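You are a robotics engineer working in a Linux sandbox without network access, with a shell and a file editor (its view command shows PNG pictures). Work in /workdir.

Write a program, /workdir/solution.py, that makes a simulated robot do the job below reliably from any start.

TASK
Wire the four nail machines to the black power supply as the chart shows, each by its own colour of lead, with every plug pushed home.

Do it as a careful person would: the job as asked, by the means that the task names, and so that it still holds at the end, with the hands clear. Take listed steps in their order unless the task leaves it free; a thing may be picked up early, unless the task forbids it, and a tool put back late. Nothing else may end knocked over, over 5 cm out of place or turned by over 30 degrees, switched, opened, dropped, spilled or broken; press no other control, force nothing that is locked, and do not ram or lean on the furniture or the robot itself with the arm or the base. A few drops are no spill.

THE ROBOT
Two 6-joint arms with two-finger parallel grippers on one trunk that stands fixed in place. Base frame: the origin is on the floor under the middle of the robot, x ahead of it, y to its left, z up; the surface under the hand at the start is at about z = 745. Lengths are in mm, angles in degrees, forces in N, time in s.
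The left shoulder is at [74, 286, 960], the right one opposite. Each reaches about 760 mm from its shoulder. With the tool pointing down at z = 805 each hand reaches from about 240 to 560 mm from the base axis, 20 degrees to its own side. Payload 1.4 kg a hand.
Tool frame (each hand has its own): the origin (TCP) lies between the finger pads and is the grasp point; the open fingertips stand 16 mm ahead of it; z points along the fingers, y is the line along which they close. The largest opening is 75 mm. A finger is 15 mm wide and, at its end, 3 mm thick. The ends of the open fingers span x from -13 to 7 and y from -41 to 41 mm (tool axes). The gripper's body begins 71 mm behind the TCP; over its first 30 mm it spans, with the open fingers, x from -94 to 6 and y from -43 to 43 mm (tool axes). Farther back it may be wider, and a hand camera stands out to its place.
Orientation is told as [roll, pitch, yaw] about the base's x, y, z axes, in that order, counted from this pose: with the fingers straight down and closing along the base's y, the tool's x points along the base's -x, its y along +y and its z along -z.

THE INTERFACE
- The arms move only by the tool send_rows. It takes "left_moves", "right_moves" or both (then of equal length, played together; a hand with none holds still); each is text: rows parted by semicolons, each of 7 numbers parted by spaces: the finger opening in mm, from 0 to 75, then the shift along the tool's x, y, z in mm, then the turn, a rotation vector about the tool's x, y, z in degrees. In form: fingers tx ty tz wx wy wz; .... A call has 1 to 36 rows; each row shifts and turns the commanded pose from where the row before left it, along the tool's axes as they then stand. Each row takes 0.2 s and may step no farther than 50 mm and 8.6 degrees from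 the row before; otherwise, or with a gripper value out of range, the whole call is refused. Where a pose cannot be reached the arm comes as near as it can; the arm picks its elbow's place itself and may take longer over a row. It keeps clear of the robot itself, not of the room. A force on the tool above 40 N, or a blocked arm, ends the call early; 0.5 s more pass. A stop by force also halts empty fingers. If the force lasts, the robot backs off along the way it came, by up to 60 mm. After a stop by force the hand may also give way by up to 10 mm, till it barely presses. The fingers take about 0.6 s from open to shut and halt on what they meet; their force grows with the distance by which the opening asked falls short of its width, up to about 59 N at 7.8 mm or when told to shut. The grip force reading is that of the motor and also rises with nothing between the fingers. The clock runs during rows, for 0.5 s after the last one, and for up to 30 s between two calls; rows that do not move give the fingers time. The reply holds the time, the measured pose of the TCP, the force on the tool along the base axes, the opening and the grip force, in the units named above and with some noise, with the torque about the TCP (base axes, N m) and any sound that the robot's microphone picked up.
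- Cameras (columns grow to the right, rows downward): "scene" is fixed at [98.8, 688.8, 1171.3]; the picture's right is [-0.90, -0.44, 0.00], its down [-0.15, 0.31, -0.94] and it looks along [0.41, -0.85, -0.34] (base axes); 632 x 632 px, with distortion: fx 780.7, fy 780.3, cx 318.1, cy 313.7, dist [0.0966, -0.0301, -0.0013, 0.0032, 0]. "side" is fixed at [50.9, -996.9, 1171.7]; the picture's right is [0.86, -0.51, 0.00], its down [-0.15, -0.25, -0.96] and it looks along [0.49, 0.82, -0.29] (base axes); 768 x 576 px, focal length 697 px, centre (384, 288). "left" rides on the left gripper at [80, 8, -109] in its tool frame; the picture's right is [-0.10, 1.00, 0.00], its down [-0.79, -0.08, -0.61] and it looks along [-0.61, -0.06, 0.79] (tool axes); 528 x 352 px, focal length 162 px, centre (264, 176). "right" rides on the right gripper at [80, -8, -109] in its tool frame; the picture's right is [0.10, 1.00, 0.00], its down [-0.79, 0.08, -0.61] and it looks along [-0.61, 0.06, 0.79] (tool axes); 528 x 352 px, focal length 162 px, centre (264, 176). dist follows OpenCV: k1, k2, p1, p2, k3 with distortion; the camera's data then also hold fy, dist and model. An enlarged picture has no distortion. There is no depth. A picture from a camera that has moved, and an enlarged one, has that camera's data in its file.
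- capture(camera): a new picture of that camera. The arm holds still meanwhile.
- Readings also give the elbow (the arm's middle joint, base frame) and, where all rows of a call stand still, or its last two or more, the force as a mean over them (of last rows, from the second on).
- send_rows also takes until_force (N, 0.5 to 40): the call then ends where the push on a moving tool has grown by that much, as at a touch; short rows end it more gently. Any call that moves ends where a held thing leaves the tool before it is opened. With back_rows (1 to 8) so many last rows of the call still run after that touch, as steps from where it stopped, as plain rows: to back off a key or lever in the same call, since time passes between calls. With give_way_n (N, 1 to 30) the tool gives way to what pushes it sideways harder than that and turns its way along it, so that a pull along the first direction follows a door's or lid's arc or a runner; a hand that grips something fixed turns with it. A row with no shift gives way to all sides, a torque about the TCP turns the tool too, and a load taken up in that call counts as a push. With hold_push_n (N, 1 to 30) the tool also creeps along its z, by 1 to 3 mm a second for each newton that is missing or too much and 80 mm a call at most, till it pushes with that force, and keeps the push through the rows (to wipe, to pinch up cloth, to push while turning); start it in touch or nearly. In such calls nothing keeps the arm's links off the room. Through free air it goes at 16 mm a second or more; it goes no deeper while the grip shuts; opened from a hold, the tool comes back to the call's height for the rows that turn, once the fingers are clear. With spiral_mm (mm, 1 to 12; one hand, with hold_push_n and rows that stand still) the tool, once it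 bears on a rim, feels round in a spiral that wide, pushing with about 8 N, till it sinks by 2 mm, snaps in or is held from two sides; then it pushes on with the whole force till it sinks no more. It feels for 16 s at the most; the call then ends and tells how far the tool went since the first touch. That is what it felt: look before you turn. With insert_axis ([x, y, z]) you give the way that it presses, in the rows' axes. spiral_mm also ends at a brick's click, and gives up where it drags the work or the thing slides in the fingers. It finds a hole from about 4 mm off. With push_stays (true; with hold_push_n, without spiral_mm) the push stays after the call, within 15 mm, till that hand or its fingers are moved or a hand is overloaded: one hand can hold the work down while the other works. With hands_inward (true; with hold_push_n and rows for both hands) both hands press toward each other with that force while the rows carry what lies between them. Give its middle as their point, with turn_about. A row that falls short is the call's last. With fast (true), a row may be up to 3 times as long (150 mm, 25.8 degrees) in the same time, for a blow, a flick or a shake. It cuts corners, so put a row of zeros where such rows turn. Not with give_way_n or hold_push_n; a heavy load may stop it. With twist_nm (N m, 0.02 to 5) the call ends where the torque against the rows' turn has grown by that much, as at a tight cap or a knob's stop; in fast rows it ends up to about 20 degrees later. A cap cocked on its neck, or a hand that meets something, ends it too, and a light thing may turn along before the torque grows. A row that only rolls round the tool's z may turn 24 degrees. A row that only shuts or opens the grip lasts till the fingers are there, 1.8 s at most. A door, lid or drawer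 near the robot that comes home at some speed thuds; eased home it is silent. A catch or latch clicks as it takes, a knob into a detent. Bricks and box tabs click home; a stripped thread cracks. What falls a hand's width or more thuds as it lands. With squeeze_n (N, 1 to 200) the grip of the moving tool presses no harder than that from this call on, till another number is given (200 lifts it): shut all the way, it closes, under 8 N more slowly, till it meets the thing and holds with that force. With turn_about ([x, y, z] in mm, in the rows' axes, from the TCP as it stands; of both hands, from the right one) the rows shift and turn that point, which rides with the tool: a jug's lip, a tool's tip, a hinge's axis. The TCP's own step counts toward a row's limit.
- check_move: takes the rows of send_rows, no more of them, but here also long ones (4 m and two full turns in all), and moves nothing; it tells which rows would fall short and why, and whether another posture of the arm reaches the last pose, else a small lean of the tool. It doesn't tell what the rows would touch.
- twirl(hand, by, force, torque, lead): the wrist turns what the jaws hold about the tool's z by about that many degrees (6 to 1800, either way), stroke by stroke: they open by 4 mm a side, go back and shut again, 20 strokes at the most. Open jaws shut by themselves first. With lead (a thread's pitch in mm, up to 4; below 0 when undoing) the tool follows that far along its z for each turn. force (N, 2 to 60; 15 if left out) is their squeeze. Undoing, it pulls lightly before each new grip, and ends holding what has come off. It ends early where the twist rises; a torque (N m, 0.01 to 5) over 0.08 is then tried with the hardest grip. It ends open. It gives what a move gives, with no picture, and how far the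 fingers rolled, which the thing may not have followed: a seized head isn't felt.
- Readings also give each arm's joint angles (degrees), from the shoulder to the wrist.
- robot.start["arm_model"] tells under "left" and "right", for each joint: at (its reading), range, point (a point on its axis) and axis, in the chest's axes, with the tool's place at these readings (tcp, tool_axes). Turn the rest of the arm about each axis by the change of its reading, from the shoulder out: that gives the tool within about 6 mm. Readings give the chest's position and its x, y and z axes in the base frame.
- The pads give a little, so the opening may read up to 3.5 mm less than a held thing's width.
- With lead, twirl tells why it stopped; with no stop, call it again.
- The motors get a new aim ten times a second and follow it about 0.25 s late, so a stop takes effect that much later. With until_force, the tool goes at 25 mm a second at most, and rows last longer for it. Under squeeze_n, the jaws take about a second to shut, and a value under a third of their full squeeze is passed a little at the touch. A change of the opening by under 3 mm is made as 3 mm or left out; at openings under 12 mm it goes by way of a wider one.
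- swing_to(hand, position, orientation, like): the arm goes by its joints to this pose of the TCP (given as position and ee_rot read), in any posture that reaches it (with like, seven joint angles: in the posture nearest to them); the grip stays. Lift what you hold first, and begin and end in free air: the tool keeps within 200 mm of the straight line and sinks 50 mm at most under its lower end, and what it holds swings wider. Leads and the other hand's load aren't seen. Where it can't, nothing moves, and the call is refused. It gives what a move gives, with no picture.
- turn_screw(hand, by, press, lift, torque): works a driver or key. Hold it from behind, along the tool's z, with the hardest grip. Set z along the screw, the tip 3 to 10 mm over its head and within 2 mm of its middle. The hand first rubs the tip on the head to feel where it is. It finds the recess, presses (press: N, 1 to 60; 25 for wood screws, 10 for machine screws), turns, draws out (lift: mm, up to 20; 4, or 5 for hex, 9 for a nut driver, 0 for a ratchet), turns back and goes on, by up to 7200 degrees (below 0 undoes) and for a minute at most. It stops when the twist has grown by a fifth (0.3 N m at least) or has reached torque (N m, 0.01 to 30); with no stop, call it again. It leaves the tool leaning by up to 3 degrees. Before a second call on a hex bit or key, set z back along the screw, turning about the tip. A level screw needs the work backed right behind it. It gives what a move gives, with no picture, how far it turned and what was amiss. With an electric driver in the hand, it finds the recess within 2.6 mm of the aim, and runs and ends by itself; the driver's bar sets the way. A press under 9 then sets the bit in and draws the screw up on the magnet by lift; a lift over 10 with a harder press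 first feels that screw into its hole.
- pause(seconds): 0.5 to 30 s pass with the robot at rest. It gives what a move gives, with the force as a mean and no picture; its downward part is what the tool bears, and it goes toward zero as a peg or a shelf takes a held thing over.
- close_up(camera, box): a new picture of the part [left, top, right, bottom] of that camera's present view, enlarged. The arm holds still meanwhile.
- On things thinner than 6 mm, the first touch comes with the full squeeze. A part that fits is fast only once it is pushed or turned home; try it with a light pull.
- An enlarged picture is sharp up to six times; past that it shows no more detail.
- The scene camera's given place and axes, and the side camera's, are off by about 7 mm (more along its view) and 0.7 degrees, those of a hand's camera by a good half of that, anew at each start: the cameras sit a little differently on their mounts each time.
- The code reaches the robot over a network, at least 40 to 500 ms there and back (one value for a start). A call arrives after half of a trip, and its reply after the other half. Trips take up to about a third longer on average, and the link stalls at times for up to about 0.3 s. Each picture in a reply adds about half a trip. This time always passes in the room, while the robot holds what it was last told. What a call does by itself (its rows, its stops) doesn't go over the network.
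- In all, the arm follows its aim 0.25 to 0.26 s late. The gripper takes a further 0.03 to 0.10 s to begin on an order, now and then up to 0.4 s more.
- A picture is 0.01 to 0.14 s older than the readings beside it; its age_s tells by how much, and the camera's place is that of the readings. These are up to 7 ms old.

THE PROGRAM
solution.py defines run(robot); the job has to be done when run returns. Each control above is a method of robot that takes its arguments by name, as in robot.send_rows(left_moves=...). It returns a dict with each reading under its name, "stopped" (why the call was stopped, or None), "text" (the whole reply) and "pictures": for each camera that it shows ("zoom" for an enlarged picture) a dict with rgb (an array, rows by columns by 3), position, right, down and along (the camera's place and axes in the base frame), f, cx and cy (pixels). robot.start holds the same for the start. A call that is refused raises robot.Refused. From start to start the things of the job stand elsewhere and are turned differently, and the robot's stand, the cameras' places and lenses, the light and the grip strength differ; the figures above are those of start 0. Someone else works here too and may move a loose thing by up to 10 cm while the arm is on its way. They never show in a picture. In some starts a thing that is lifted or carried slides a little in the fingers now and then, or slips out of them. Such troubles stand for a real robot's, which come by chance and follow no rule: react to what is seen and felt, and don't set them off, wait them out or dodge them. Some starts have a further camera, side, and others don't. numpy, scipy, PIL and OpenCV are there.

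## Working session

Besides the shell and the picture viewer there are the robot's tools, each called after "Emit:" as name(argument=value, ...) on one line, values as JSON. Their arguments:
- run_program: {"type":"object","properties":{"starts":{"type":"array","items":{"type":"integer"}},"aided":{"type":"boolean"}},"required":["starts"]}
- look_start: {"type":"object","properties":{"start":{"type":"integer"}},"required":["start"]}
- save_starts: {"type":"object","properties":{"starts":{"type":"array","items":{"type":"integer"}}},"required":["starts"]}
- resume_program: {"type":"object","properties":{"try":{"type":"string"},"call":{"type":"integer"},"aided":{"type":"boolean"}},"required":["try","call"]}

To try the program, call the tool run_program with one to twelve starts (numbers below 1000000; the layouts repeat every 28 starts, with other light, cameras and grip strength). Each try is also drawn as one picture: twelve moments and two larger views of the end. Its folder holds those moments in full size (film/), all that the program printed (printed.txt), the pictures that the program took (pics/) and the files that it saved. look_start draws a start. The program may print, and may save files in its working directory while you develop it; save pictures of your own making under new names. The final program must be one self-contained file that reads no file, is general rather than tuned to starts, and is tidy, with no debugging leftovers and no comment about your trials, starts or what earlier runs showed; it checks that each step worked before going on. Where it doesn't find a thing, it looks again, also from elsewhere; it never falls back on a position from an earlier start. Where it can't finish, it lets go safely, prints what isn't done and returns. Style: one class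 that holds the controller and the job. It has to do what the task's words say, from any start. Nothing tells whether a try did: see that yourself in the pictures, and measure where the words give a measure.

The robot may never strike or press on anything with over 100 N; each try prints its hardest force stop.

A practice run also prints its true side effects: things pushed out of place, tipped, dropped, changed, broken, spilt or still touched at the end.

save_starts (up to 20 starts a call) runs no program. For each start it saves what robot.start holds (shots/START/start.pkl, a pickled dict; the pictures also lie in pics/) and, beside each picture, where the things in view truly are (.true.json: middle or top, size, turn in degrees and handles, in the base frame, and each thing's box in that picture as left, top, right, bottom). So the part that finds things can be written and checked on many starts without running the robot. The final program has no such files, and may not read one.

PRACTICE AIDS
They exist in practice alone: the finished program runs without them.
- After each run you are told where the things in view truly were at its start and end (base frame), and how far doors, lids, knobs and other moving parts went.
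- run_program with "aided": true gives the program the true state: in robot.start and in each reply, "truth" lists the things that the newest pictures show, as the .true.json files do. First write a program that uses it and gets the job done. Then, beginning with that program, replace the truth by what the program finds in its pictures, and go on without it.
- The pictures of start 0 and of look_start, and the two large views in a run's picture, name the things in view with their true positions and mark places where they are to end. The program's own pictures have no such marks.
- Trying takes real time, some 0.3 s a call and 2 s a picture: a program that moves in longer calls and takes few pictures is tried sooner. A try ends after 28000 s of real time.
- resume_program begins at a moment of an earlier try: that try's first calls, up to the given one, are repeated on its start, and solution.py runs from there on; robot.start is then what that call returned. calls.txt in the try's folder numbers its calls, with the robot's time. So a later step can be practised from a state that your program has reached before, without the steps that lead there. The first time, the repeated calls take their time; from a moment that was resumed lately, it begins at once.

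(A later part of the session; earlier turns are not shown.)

View /workdir/tmp/m1.png

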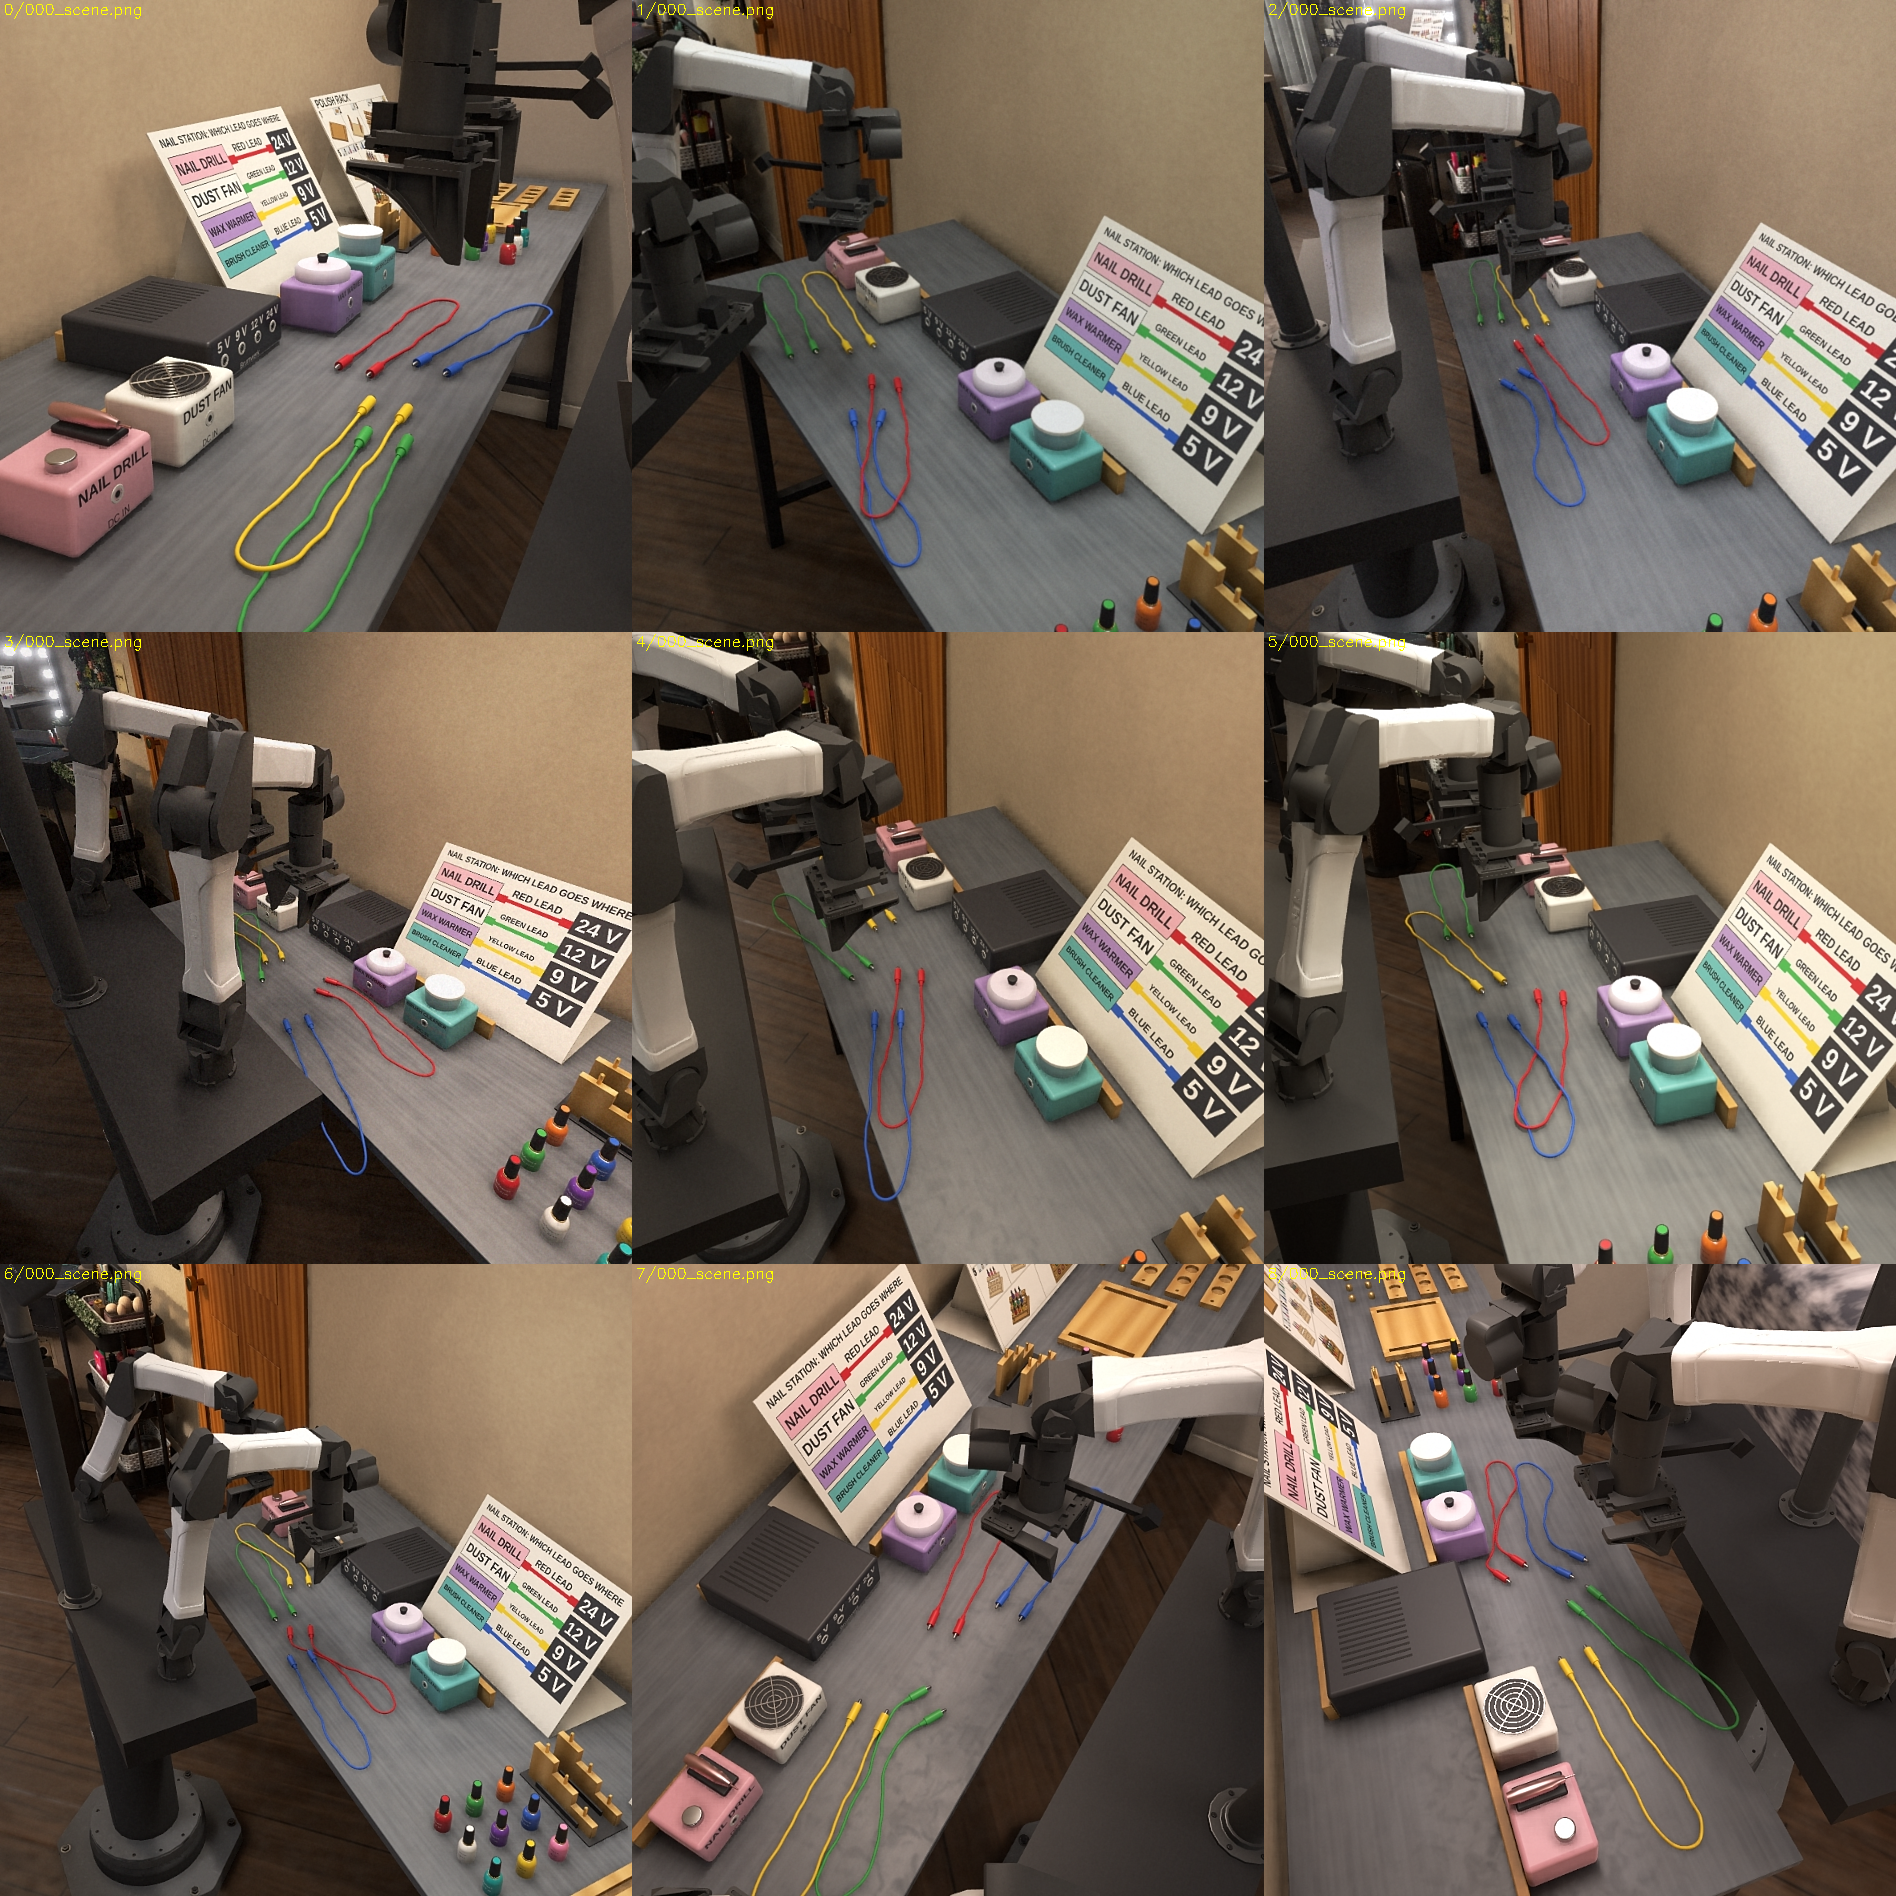

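View /workdir/tmp/m2.png

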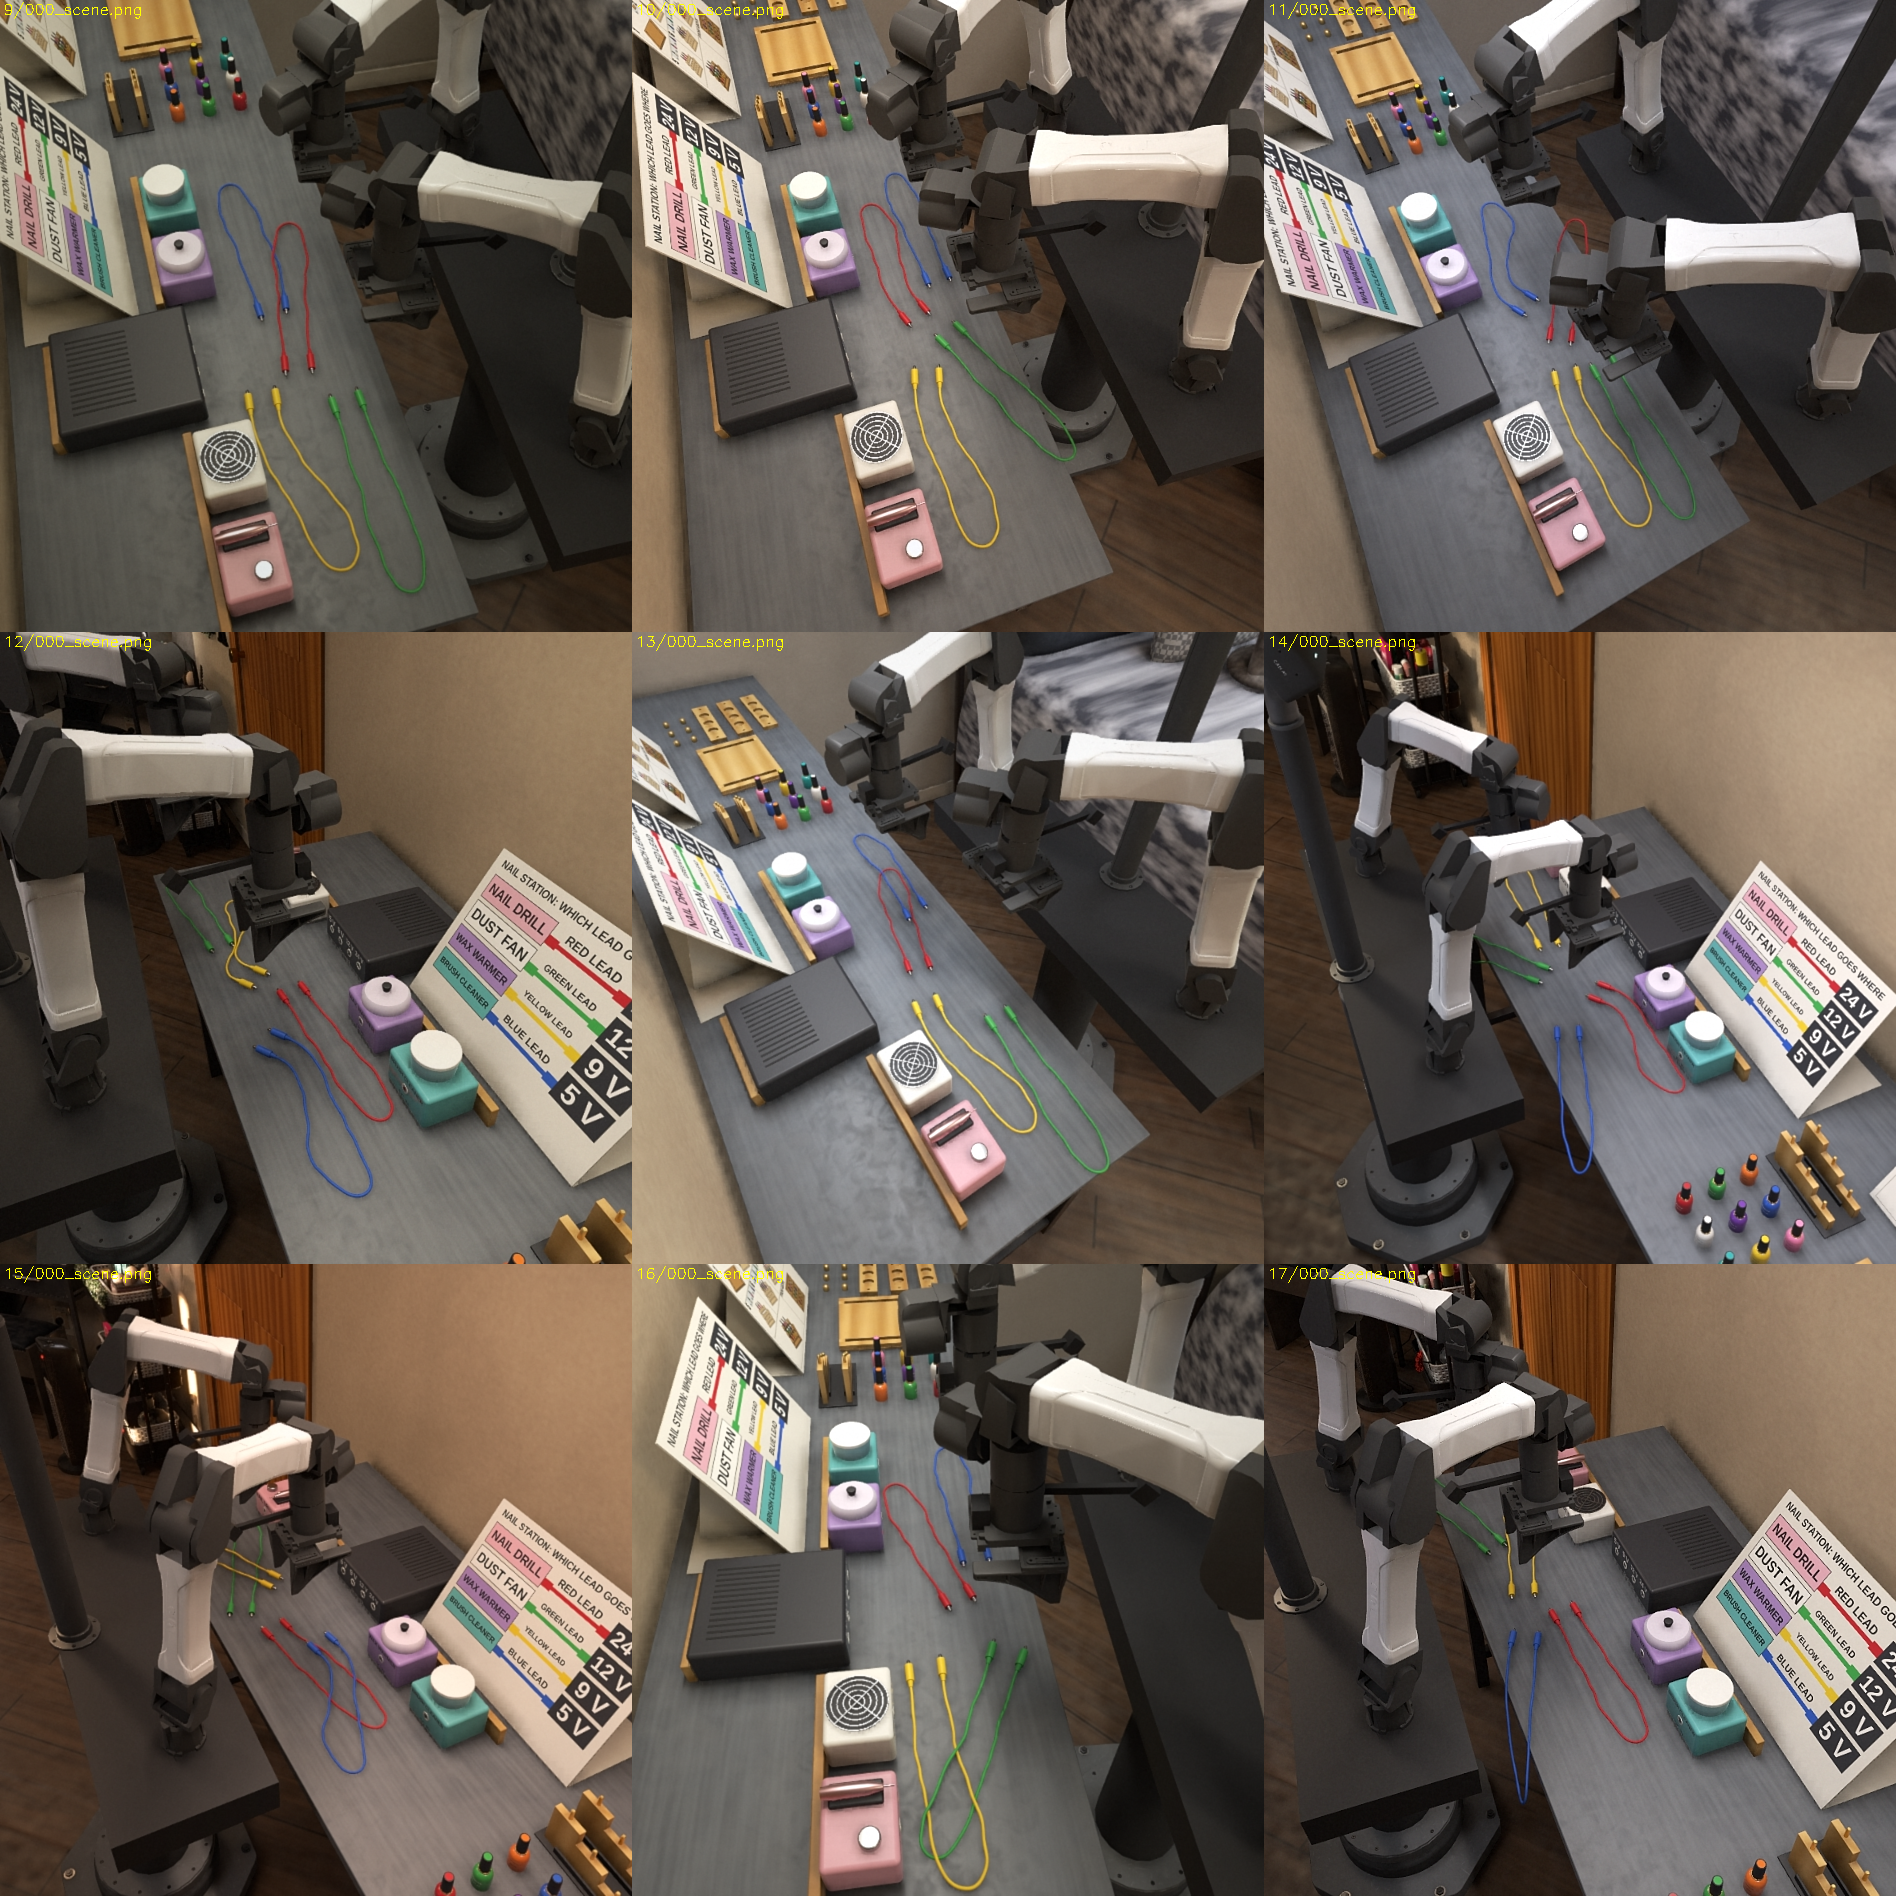

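View /workdir/tmp/m3.png

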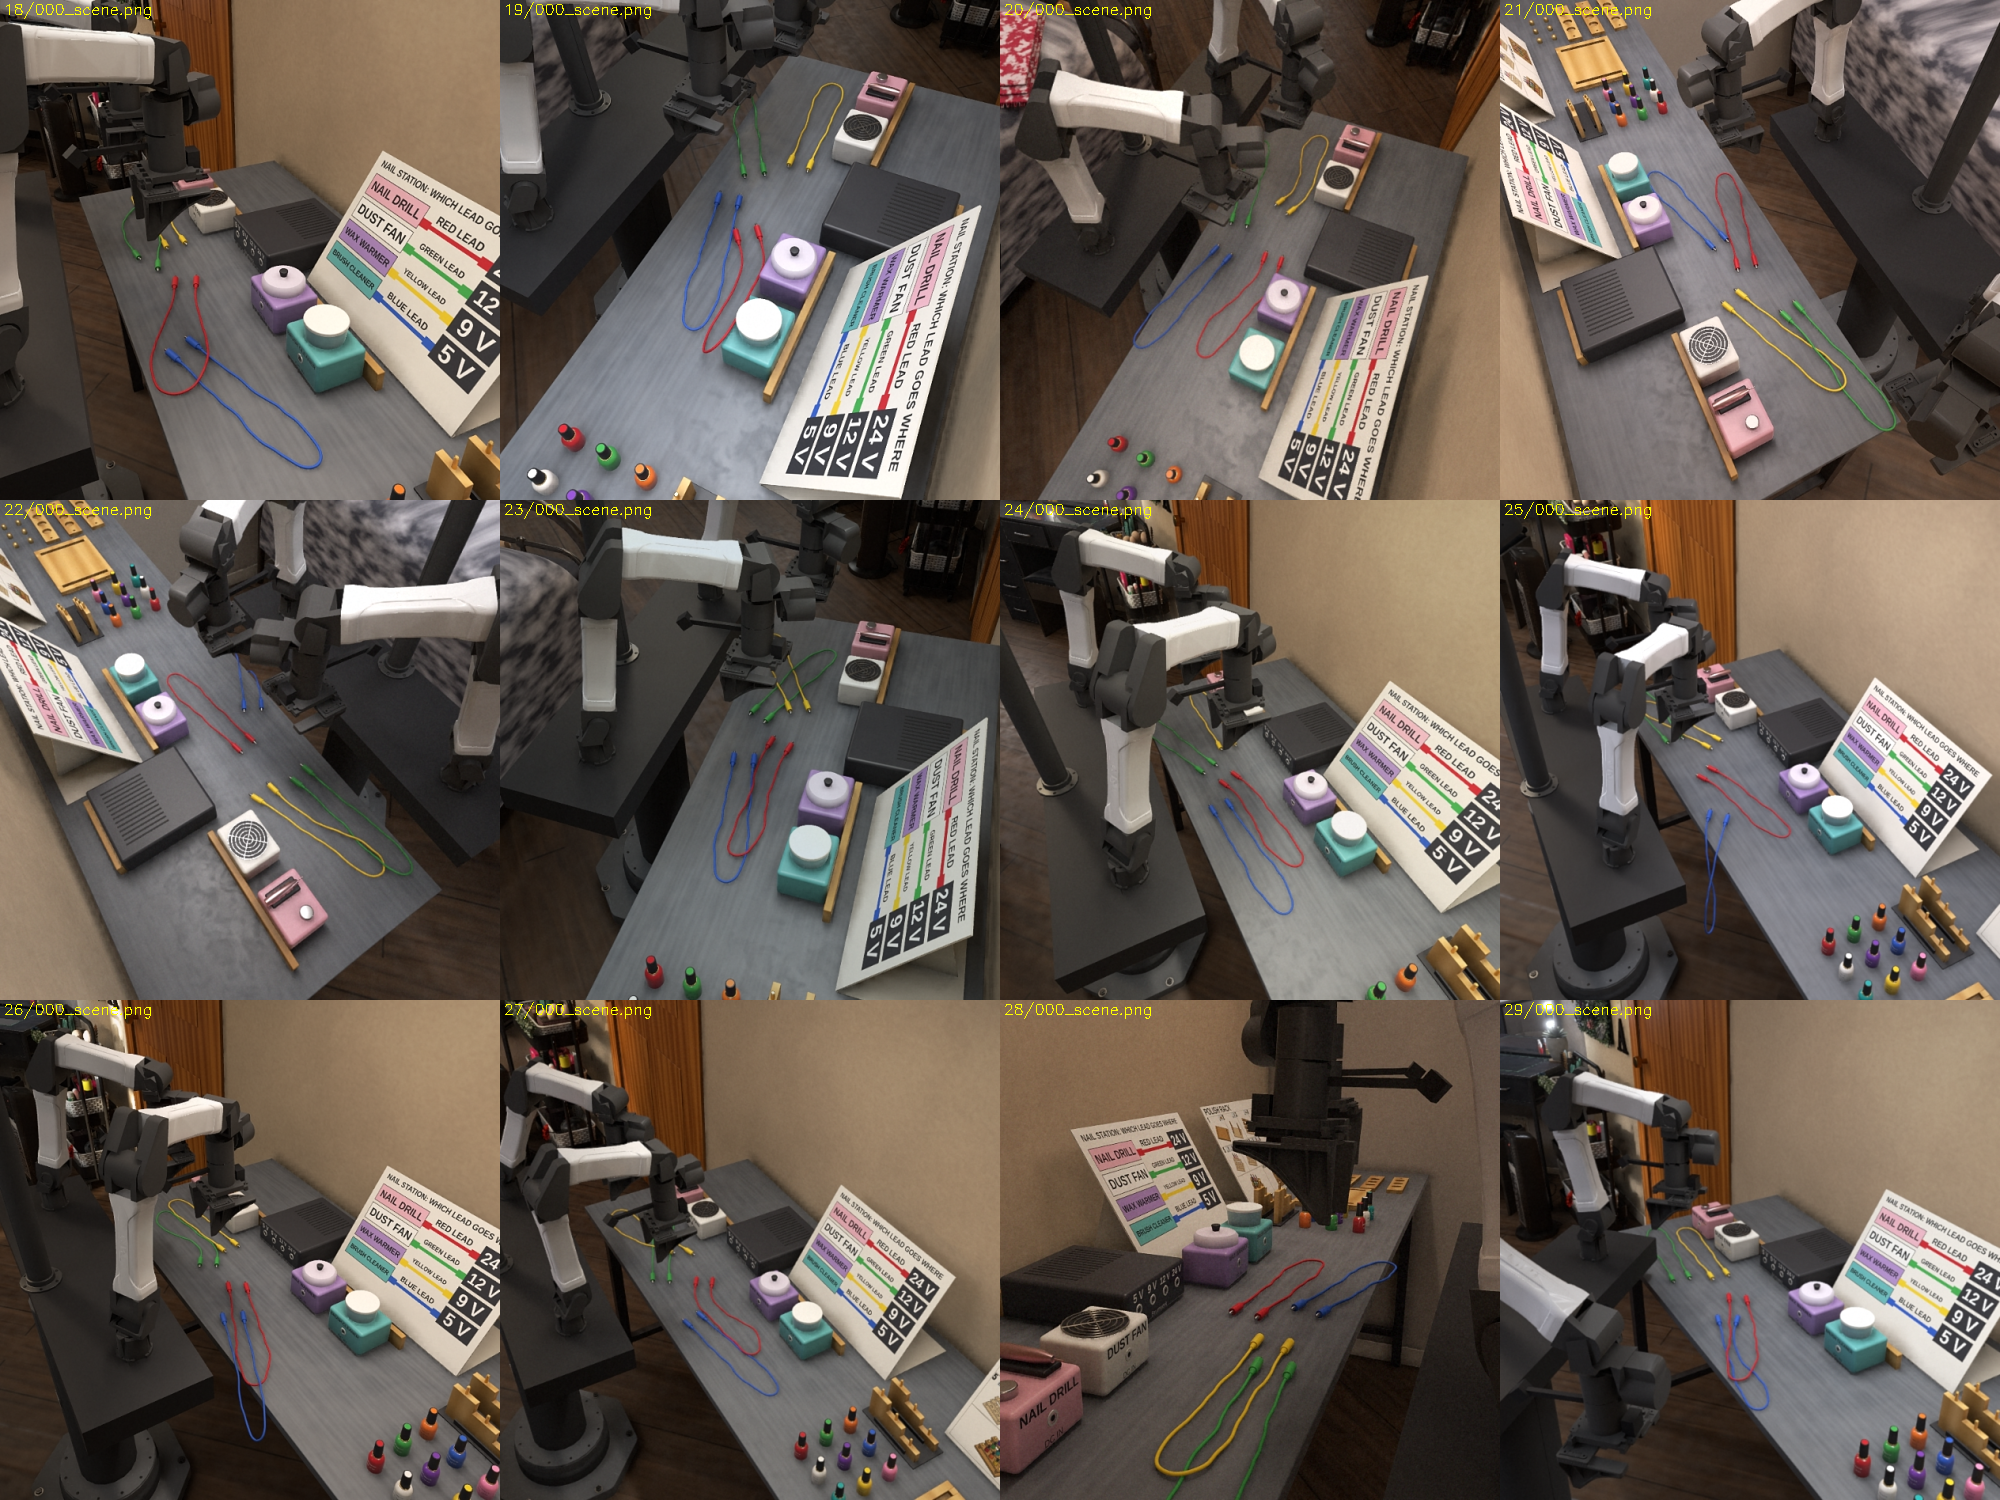

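```bash
cd /workdir; python3 - <<'E'
import json,glob,pickle,numpy as np
np.set_printoptions(precision=1,suppress=True)
for s in [1,36]:
  for f in glob.glob(f'shots/{s}/pics/*.true.json'):
    for t in json.load(open(f))['things']:
        if 'power' in t['name']: print(f,t)
names=set()
for s in range(28):
    T={}
    for f in glob.glob(f'shots/{s}/pics/*.true.json'):
        for t in json.load(open(f))['things']:
            T[(t['name'],tuple(t['centre']))]=t; names.add(t['name'])
    st=pickle.load(open(f'shots/{s}/start.pkl','rb'))
    print(s,' '.join(f"{k[0][:1]}({int(k[1][0])},{int(k[1][1])},{int(k[1][2])-751})" for k in sorted(T) if 'plug' in k[0]), st['pictures']['side']['position'])
print(names)
for s in range(6):
    st=pickle.load(open(f'shots/{s}/start.pkl','rb'))
    for a in('left','right'):
        m=st['arm_model'][a];P=np.array(m['point']);A=np.array(m['axis']);R=np.array(m['tool_axes']);t=np.array(m['tcp'])
        print(s,a,np.linalg.norm(np.diff(P,axis=0),axis=1),R@(t-P[6]),R@A[6],t+np.array(st['chest position'])-st[a+'_position'],st[a+'_ee_rot'])
E
cat > solution.py <<'E'
import numpy as np, time, pickle
from scipy.spatial.transform import Rotation as Rot
R0=np.diag([-1.,1,-1])
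def rpy(r): return Rot.from_euler('xyz',r,degrees=True).as_matrix()@R0
class C:
    def __init__(s,robot):
        s.r=robot; s.last=robot.start
        s.cmd={a:s.pose(a) for a in('left','right')}; s.g={'left':75,'right':75}
    def pose(s,a): return np.array(s.last[a+'_position']),rpy(s.last[a+'_ee_rot'])
    def go(s,a,p,R,g=None,step=30,**k):
        if g is not None: s.g[a]=g
        p0,Ra=s.cmd[a]; p=np.array(p,float)
        w=Rot.from_matrix(Ra.T@R).as_rotvec()
        n=int(max(1,np.ceil(np.linalg.norm(p-p0)/step),np.ceil(np.degrees(np.linalg.norm(w))/7)))
        rows=[]
        for i in range(n):
            Ri=Ra@Rot.from_rotvec(w*i/n).as_matrix()
            rows.append(' '.join('%.3f'%v for v in [s.g[a],*(Ri.T@(p-p0)/n),*np.degrees(w/n)]))
        t=time.time()
        s.last=s.r.send_rows(**{a+'_moves':'; '.join(rows)},**k)
        s.cmd[a]=(p,R)
        q,Q=s.pose(a)
        print('go',a,p,'n',n,'err',(q-p).round(1),np.degrees(Rot.from_matrix(Q@R.T).as_rotvec()).round(1),'F',s.last[a+'_contact_force'],'t',s.last['t'],'real %.1f'%(time.time()-t),s.last['stopped'],list(s.last['pictures']))
        return s.last
def run(robot):
    c=C(robot)
    print(robot.start.get('truth'))
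    print([m for m in dir(robot) if not m.startswith('_')])
    r=c.go('left',[300,200,990],rpy([0,0,0]))
    print(r['text']); print(r.keys())
    for i in range(2): c.go('left',[300,200,990],rpy([0,0,0]))
    c.go('right',[430,-145,850],rpy([0,-30,85]))
    c.go('right',[430,-145,800],rpy([0,-30,85]),g=40)
    t=time.time();r=robot.capture(camera='right');print(time.time()-t,r['text'],r.keys())
    t=time.time();r=robot.close_up(camera='right',box=[176,60,352,236]);print(time.time()-t,r['text'],{k:(v.shape if k=='rgb' else v) for k,v in r['pictures']['zoom'].items()})
    t=time.time();r=robot.close_up(camera='right',box=[220,90,308,160]);print(time.time()-t,r['text'],{k:(v.shape if k=='rgb' else v) for k,v in r['pictures']['zoom'].items()})
    c.go('right',[430,-145,850],rpy([0,-30,85]))
    c.go('right',[520,-90,800],rpy([0,-30,2]),g=75)
    r=robot.capture(camera='right')
    r=robot.close_up(camera='right',box=[132,88,396,264]);print({k:(v.shape if k=='rgb' else v) for k,v in r['pictures']['zoom'].items()})
    print(r.get('truth'))
    c.go('right',[520,-90,800],rpy([0,-30,2]),g=12)
    r=robot.close_up(camera='right',box=[132,88,396,264])
    r=robot.close_up(camera='right',box=[0,0,528,352]);print({k:(v.shape if k=='rgb' else v) for k,v in r['pictures']['zoom'].items()})
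    robot.capture(camera='scene');robot.capture(camera='side')
    c.go('left',[440,100,800],rpy([0,-30,2]),g=75)
    r=robot.close_up(camera='left',box=[176,110,352,242])
    r=robot.close_up(camera='scene',box=[0,0,632,632]);print({k:(v.shape if k=='rgb' else v) for k,v in r['pictures']['zoom'].items()})
    p=np.array([440,100,800.])
    for ax in range(3):
        for d in [1,1,1,1,1,1,-1,-1,-1,-1,-1,-1]:
            p[ax]+=d*1.5
            c.go('left',p,rpy([0,-30,2]))
    print(robot.check_move(left_moves='75 0 0 400 0 0 0'))
E
```

```text
shots/1/pics/000_side.true.json {'name': 'power supply', 'centre': [550.0, 578.0, 779.0], 'size': [190.0, 220.0, 68.0], 'yaw': -43.0, 'tilt': 0, 'foot_top_z': [745.0, 813.0], 'box': [67, 273, 286, 368]}
shots/1/pics/000_scene.true.json {'name': 'power supply', 'centre': [550.0, 578.0, 779.0], 'size': [190.0, 220.0, 68.0], 'yaw': -43.0, 'tilt': 0, 'foot_top_z': [745.0, 813.0], 'box': [289, 270, 427, 371]}
shots/1/pics/000_right.true.json {'name': 'power supply', 'centre': [550.0, 578.0, 779.0], 'size': [190.0, 220.0, 68.0], 'yaw': -43.0, 'tilt': 0, 'foot_top_z': [745.0, 813.0], 'box': [376, 172, 469, 244]}
shots/1/pics/000_left.true.json {'name': 'power supply', 'centre': [550.0, 578.0, 779.0], 'size': [190.0, 220.0, 68.0], 'yaw': -43.0, 'tilt': 0, 'foot_top_z': [745.0, 813.0], 'box': [284, 144, 398, 221]}
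shots/36/pics/000_side.true.json {'name': 'power supply', 'centre': [621.0, -16.0, 779.0], 'size': [190.0, 220.0, 68.0], 'yaw': -88.0, 'tilt': 0, 'foot_top_z': [745.0, 813.0], 'box': [97, 268, 307, 380]}
shots/36/pics/000_scene.true.json {'name': 'power supply', 'centre': [621.0, -16.0, 779.0], 'size': [190.0, 220.0, 68.0], 'yaw': -88.0, 'tilt': 0, 'foot_top_z': [745.0, 813.0], 'box': [313, 268, 422, 351]}
shots/36/pics/000_right.true.json {'name': 'power supply', 'centre': [621.0, -16.0, 779.0], 'size': [190.0, 220.0, 68.0], 'yaw': -88.0, 'tilt': 0, 'foot_top_z': [745.0, 813.0], 'box': [261, 191, 301, 246]}
shots/36/pics/000_left.true.json {'name': 'power supply', 'centre': [621.0, -16.0, 779.0], 'size': [190.0, 220.0, 68.0], 'yaw': -88.0, 'tilt': 0, 'foot_top_z': [745.0, 813.0], 'box': [226, 183, 277, 240]}
0 b(343,-190,0) b(387,-201,0) g(332,17,0) g(377,21,0) r(430,-143,0) r(474,-147,0) y(357,-49,0) y(402,-48,0) [  50.9 -996.9 1171.7]
1 b(390,277,0) b(432,289,0) g(209,417,0) g(244,445,0) r(383,375,0) r(428,380,0) y(302,461,0) y(336,491,0) [-430.   692.  1147.6]
2 b(278,-114,0) b(316,-91,0) g(266,123,0) g(311,119,0) r(323,-1,0) r(368,5,0) y(355,77,0) y(400,79,0) [  50.1  771.1 1158.4]
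3 b(262,-193,0) b(304,-207,0) g(266,-1,0) g(306,-21,0) r(384,-151,0) r(424,-132,0) y(348,33,0) y(388,20,0) [ -43.6  725.7 1172.7]
4 b(352,-136,0) b(396,-150,0) g(335,-8,0) g(377,8,0) r(423,-48,0) r(463,-68,0) y(418,114,0) y(462,121,0) [ 243.9  760.7 1291.5]
5 b(313,-84,0) b(361,-104,0) g(294,201,0) g(339,199,0) r(414,-45,0) r(454,-61,0) y(321,12,0) y(363,27,0) [  30.4  783.2 1165.6]
6 b(307,-268,0) b(352,-272,0) g(335,-110,0) g(380,-114,0) r(343,-182,0) r(385,-199,0) y(419,-17,0) y(461,-32,0) [  266.2 -1069.3  1277.8]
7 b(346,-189,0) b(390,-189,0) g(373,51,0) g(413,32,0) r(423,-103,0) r(467,-94,0) y(433,101,0) y(477,109,0) [ 114.1 -972.4 1269.4]
8 b(310,-108,0) b(344,-79,0) g(306,-20,0) g(347,0,0) r(412,-130,0) r(449,-105,0) y(352,96,0) y(396,105,0) [ 144.8 -967.6 1219.3]
9 b(414,-119,0) b(462,-114,0) g(336,96,0) g(381,98,0) r(398,8,0) r(441,3,0) y(467,62,0) y(512,60,0) [ 302.1 -983.8 1219.3]
10 b(352,-75,0) b(396,-72,0) g(364,58,0) g(405,77,0) r(418,-8,0) r(460,8,0) y(429,143,0) y(473,133,0) [ 173.4 -916.7 1094.7]
11 b(400,-156,0) b(438,-133,0) g(308,59,0) g(353,60,0) r(361,-32,0) r(399,-55,0) y(386,50,0) y(430,40,0) [ -83.6 -917.4 1143.4]
12 b(326,-234,0) b(360,-205,0) g(298,78,0) g(342,85,0) r(395,-118,0) r(439,-112,0) y(341,-61,0) y(376,-33,0) [ 148.6  770.4 1084.2]
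13 b(306,-236,0) b(355,-221,0) g(301,113,0) g(345,112,0) r(378,-77,0) r(421,-90,0) y(409,19,0) y(454,12,0) [  250.8 -1006.5  1250.6]
14 b(304,-235,0) b(346,-250,0) g(312,-74,0) g(347,-45,0) r(414,-177,0) r(448,-149,0) y(361,25,0) y(405,22,0) [  219.5 -1040.9  1066.2]
15 b(366,-114,0) b(409,-104,0) g(256,58,0) g(297,40,0) r(299,-40,0) r(342,-31,0) y(354,99,0) y(382,122,0) [ 255.7  798.9 1224.2]
16 b(314,-245,0) b(359,-241,0) g(288,-25,0) g(332,-42,0) r(353,-161,0) r(395,-145,0) y(409,-19,0) y(456,-11,0) [   86.  -1044.4  1224.2]
17 b(291,-121,0) b(333,-140,0) g(299,131,0) g(338,147,0) r(380,-95,0) r(424,-90,0) y(321,-3,0) y(365,-13,0) [  34.5 -978.  1119.7]
18 b(310,-215,0) b(352,-198,0) g(316,127,0) g(351,69,0) r(369,-9,0) r(411,-23,0) y(386,144,1) y(430,148,0) [ 254.8  859.7 1103.7]
19 b(278,-31,0) b(321,-18,0) g(288,67,0) g(324,93,0) r(361,-101,0) r(395,-72,0) y(369,144,0) y(413,149,0) [ 227.7 -914.8 1202.3]
20 b(273,-147,0) b(317,-155,0) g(269,-36,0) g(312,-24,0) r(403,-108,0) r(447,-102,0) y(363,75,0) y(405,59,0) [ 285.2 -972.1 1269.7]
21 b(413,-181,0) b(453,-170,0) g(332,77,0) g(370,87,0) r(371,-80,0) r(415,-89,0) y(439,-7,0) y(480,10,0) [  164.9 -1091.   1268.5]
22 b(252,-144,1) b(293,-166,0) g(264,83,0) g(306,97,0) r(334,-69,0) r(378,-60,0) y(363,81,0) y(409,84,0) [ 168.9 -979.1 1166.7]
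23 b(278,-133,0) b(322,-123,0) g(270,33,0) g(311,16,0) r(339,-59,0) r(383,-65,0) y(342,67,1) y(383,84,1) [  -1.4 -894.3 1284.6]
24 b(274,-139,0) b(319,-134,0) g(288,10,0) g(330,27,0) r(332,-65,0) r(373,-48,0) y(373,84,0) y(417,84,0) [  62.   765.1 1194.6]
25 b(324,-173,0) b(357,-207,0) g(327,160,0) g(373,164,0) r(361,-36,0) r(401,-15,0) y(425,84,0) y(466,102,0) [ 181.2 -928.9 1245.8]
26 b(298,-209,0) b(342,-227,0) g(345,13,0) g(383,-9,0) r(362,-116,0) r(400,-140,0) y(421,37,0) y(465,43,0) [  40.   724.3 1122.8]
27 b(340,-320,0) b(384,-310,0) g(327,-111,0) g(368,-136,0) r(427,-183,0) r(465,-206,0) y(410,-29,4) y(464,-55,0) [  136.3 -1105.3  1154.4]
{'green lead', 'blue lead', 'brush cleaner', 'yellow lead', 'power supply', 'blue plug', 'nail drill', 'yellow plug', 'red lead', 'wax warmer', 'dust fan', 'red plug', 'green plug'}
0 left [ 45.5   0.  264.  252.3  83.8  53. ] [ 43.9  -0.1 131.1] [ 0.  0. -1.] [-0.1  0.2  0.1] [-0.2, -0.6, -0.2]
0 right [ 45.5   0.  264.  252.3  83.9  53. ] [ 44.    0.  131.1] [ 0. -0.  1.] [0.  0.1 0.2] [0.4, -0.2, -0.1]
1 left [ 45.5   0.  264.  252.2  83.9  53. ] [ 44.   -0.1 130.9] [ 0.  0. -1.] [-0.1 -0.2 -0.2] [0.4, -0.1, 0.0]
1 right [ 45.5   0.  263.9 252.3  83.9  52.9] [ 44.1  -0.1 131. ] [0. 0. 1.] [ 0.  -0.1 -0.2] [-1.1, 0.3, 0.1]
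2 left [ 45.5   0.  264.  252.3  83.9  53. ] [ 44.   0. 131.] [ 0.  0. -1.] [ 0.3 -0.4 -0.3] [0.3, -0.3, 0.0]
2 right [ 45.5   0.  264.  252.2  83.9  53. ] [ 43.9   0.  131. ] [-0.  0.  1.] [ 0.2 -0.3 -0.3] [0.4, 0.1, 0.2]
3 left [ 45.6   0.  264.  252.3  83.8  53. ] [ 44.    0.  130.9] [-0.  0. -1.] [ 0.2 -0.2 -0.2] [0.4, -0.4, 0.2]
3 right [ 45.5   0.  264.  252.2  83.9  52.9] [ 44.  -0. 131.] [ 0. -0.  1.] [ 0.  -0.2  0. ] [0.3, 0.0, -0.1]
4 left [ 45.5   0.  264.  252.2  83.8  53. ] [ 44.   -0.  131.1] [-0. -0. -1.] [-0.3 -0.2  0.1] [-0.7, -0.1, -0.1]
4 right [ 45.5   0.  264.  252.2  83.9  53. ] [ 44.  -0. 131.] [-0. -0.  1.] [-0.2  0.   0.2] [0.3, 0.0, 0.0]
5 left [ 45.5   0.  264.  252.3  83.9  53. ] [ 44.   0. 131.] [-0. -0. -1.] [-0.1  0.1 -0.1] [-0.5, -0.1, -0.1]
5 right [ 45.5   0.  264.  252.3  83.8  53. ] [ 44.    0.1 131. ] [-0.  0.  1.] [-0.2  0.  -0.1] [0.5, -0.2, -0.2]
```

Emit:
run_program(starts=[0], aided=true)

```text
start 0: the program ran to its end; ended at 56 s after 57 calls; force stops 0; side effects: none; picture: runs/003_start0/film.png
truly, at the start (base frame, mm): red lead middle [439.0, -313.0, 747.0]; red plug middle [430.0, -143.0, 751.0], turned 176.0 degrees; red plug middle [474.0, -147.0, 751.0], turned 0.0 degrees; green lead middle [340.0, 187.0, 747.0]; green plug middle [332.0, 17.0, 751.0], turned 155.0 degrees; green plug middle [377.0, 21.0, 751.0], turned -179.0 degrees; yellow lead middle [377.0, 120.0, 748.0]; yellow plug middle [357.0, -49.0, 751.0], turned 2.0 degrees; yellow plug middle [402.0, -48.0, 751.0], turned 3.0 degrees; blue lead middle [325.0, -359.0, 747.0]; blue plug middle [343.0, -190.0, 751.0], turned -13.0 degrees; blue plug middle [387.0, -201.0, 751.0], turned -13.0 degrees; wax warmer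 middle [573.0, -286.0, 796.0], turned -88.0 degrees; dust fan middle [560.0, 104.0, 779.0], turned -88.0 degrees; brush cleaner middle [579.0, -436.0, 797.0], turned -88.0 degrees; nail drill middle [555.0, 254.0, 791.0], turned -88.0 degrees
truly, at the end (base frame, mm): red lead middle [439.0, -313.0, 747.0]; red plug middle [430.0, -143.0, 751.0], turned 176.0 degrees; red plug middle [474.0, -147.0, 751.0], turned 0.0 degrees; green lead middle [340.0, 187.0, 747.0]; green plug middle [332.0, 17.0, 751.0], turned 155.0 degrees; green plug middle [377.0, 21.0, 751.0], turned -179.0 degrees; yellow lead middle [377.0, 120.0, 748.0]; yellow plug middle [357.0, -49.0, 751.0], turned 2.0 degrees; yellow plug middle [402.0, -48.0, 751.0], turned 3.0 degrees; blue lead middle [325.0, -359.0, 747.0]; blue plug middle [343.0, -190.0, 751.0], turned -13.0 degrees; blue plug middle [387.0, -201.0, 751.0], turned -13.0 degrees; dust fan middle [560.0, 104.0, 779.0], turned -88.0 degrees; power supply middle [691.0, -86.0, 779.0], turned -88.0 degrees; nail drill middle [555.0, 254.0, 791.0], turned -88.0 degrees; wax warmer middle [573.0, -286.0, 796.0], turned -88.0 degrees
d 0.0 degrees; no clear posture reaches the last pose from here)', 'truth': [{'name': 'red lead', 'centre': [439.0, -313.0, 747.0], 'corners': [[473.0, -168.0, 751.0], [428.0, -165.0, 751.0], [414.0, -446.0, 747.0], [444.0, -446.0, 747.0]], 'top_z': 751.0}, {'name': 'red plug', 'centre': [430.0, -143.0, 751.0], 'size': [12.0, 12.0, 48.0], 'yaw': 176.0, 'tilt': 90, 'foot_top_z': [745.0, 757.0]}, {'name': 'red plug', 'centre': [474.0, -147.0, 751.0], 'size': [12.0, 12.0, 48.0], 'yaw': 0.0, 'tilt': 90, 'foot_top_z': [745.0, 757.0]}, {'name': 'green lead', 'centre': [340.0, 187.0, 747.0], 'corners': [[343.0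, 321.0, 747.0], [316.0, 317.0, 747.0], [330.0, 39.0, 751.0], [375.0, 42.0, 751.0]], 'top_z': 751.0}, {'name': 'green plug', 'centre': [332.0, 17.0, 751.0], 'size': [12.0, 12.0, 48.0], 'yaw': 155.0, 'tilt': 90, 'foot_top_z': [745.0, 757.0]}, {'name': 'green plug', 'centre': [377.0, 21.0, 751.0], 'size': [12.0, 12.0, 48.0], 'yaw': -179.0, 'tilt': 90, 'foot_top_z': [745.0, 758.0]}, {'name': 'yellow lead', 'centre': [377.0, 120.0, 748.0], 'corners': [[394.0, 245.0, 749.0], [360.0, 247.0, 751.0], [357.0, -27.0, 751.0], [401.0, -26.0, 751.0]], 'top_z': 751.0}, {'name': 'yellow plug', 'centre': [357.0, -49.0, 751.0], 'size': [12.0, 12.0, 48.0], 'yaw': 2.0, 'tilt': 90, 'foot_top_z': [745.0, 758.0]}, {'name': 'yellow plug', 'centre': [402.0, -48.0, 751.0], 'size': [12.0, 12.0, 48.0], 'yaw': 3.0, 'tilt': 90, 'foot_top_z': [744.0, 758.0]}, {'name': 'blue lead', 'centre': [325.0, -359.0, 747.0], 'corners': [[381.0, -222.0, 751.0], [338.0, -211.0, 751.0], [278.0, -486.0, 745.0], [307.0, -491.0, 748.0]], 'top_z': 751.0}, {'name': 'blue plug', 'centre': [343.0, -190.0, 751.0], 'size': [12.0, 12.0, 48.0], 'yaw': -13.0, 'tilt': 90, 'foot_top_z': [744.0, 758.0]}, {'name': 'blue plug', 'centre': [387.0, -201.0, 751.0], 'size': [12.0, 12.0, 48.0], 'yaw': -13.0, 'tilt': 90, 'foot_top_z': [744.0, 758.0]}, {'name': 'dust fan', 'centre': [560.0, 104.0, 779.0], 'size': [110.0, 90.0, 68.0], 'yaw': -88.0, 'tilt': 0, 'foot_top_z': [745.0, 813.0]}, {'name': 'power supply', 'centre': [691.0, -86.0, 779.0], 'size': [190.0, 220.0, 68.0], 'yaw': -88.0, 'tilt': 0, 'foot_top_z': [745.0, 813.0]}, {'name': 'nail drill', 'centre': [555.0, 254.0, 791.0], 'size': [110.0, 90.0, 93.0], 'yaw': -88.0, 'tilt': 0, 'foot_top_z': [745.0, 838.0]}, {'name': 'wax warmer', 'centre': [573.0, -286.0, 796.0], 'size': [110.0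, 90.0, 102.0], 'yaw': -88.0, 'tilt': 0, 'foot_top_z': [745.0, 847.0]}], 'pictures': {}}
```

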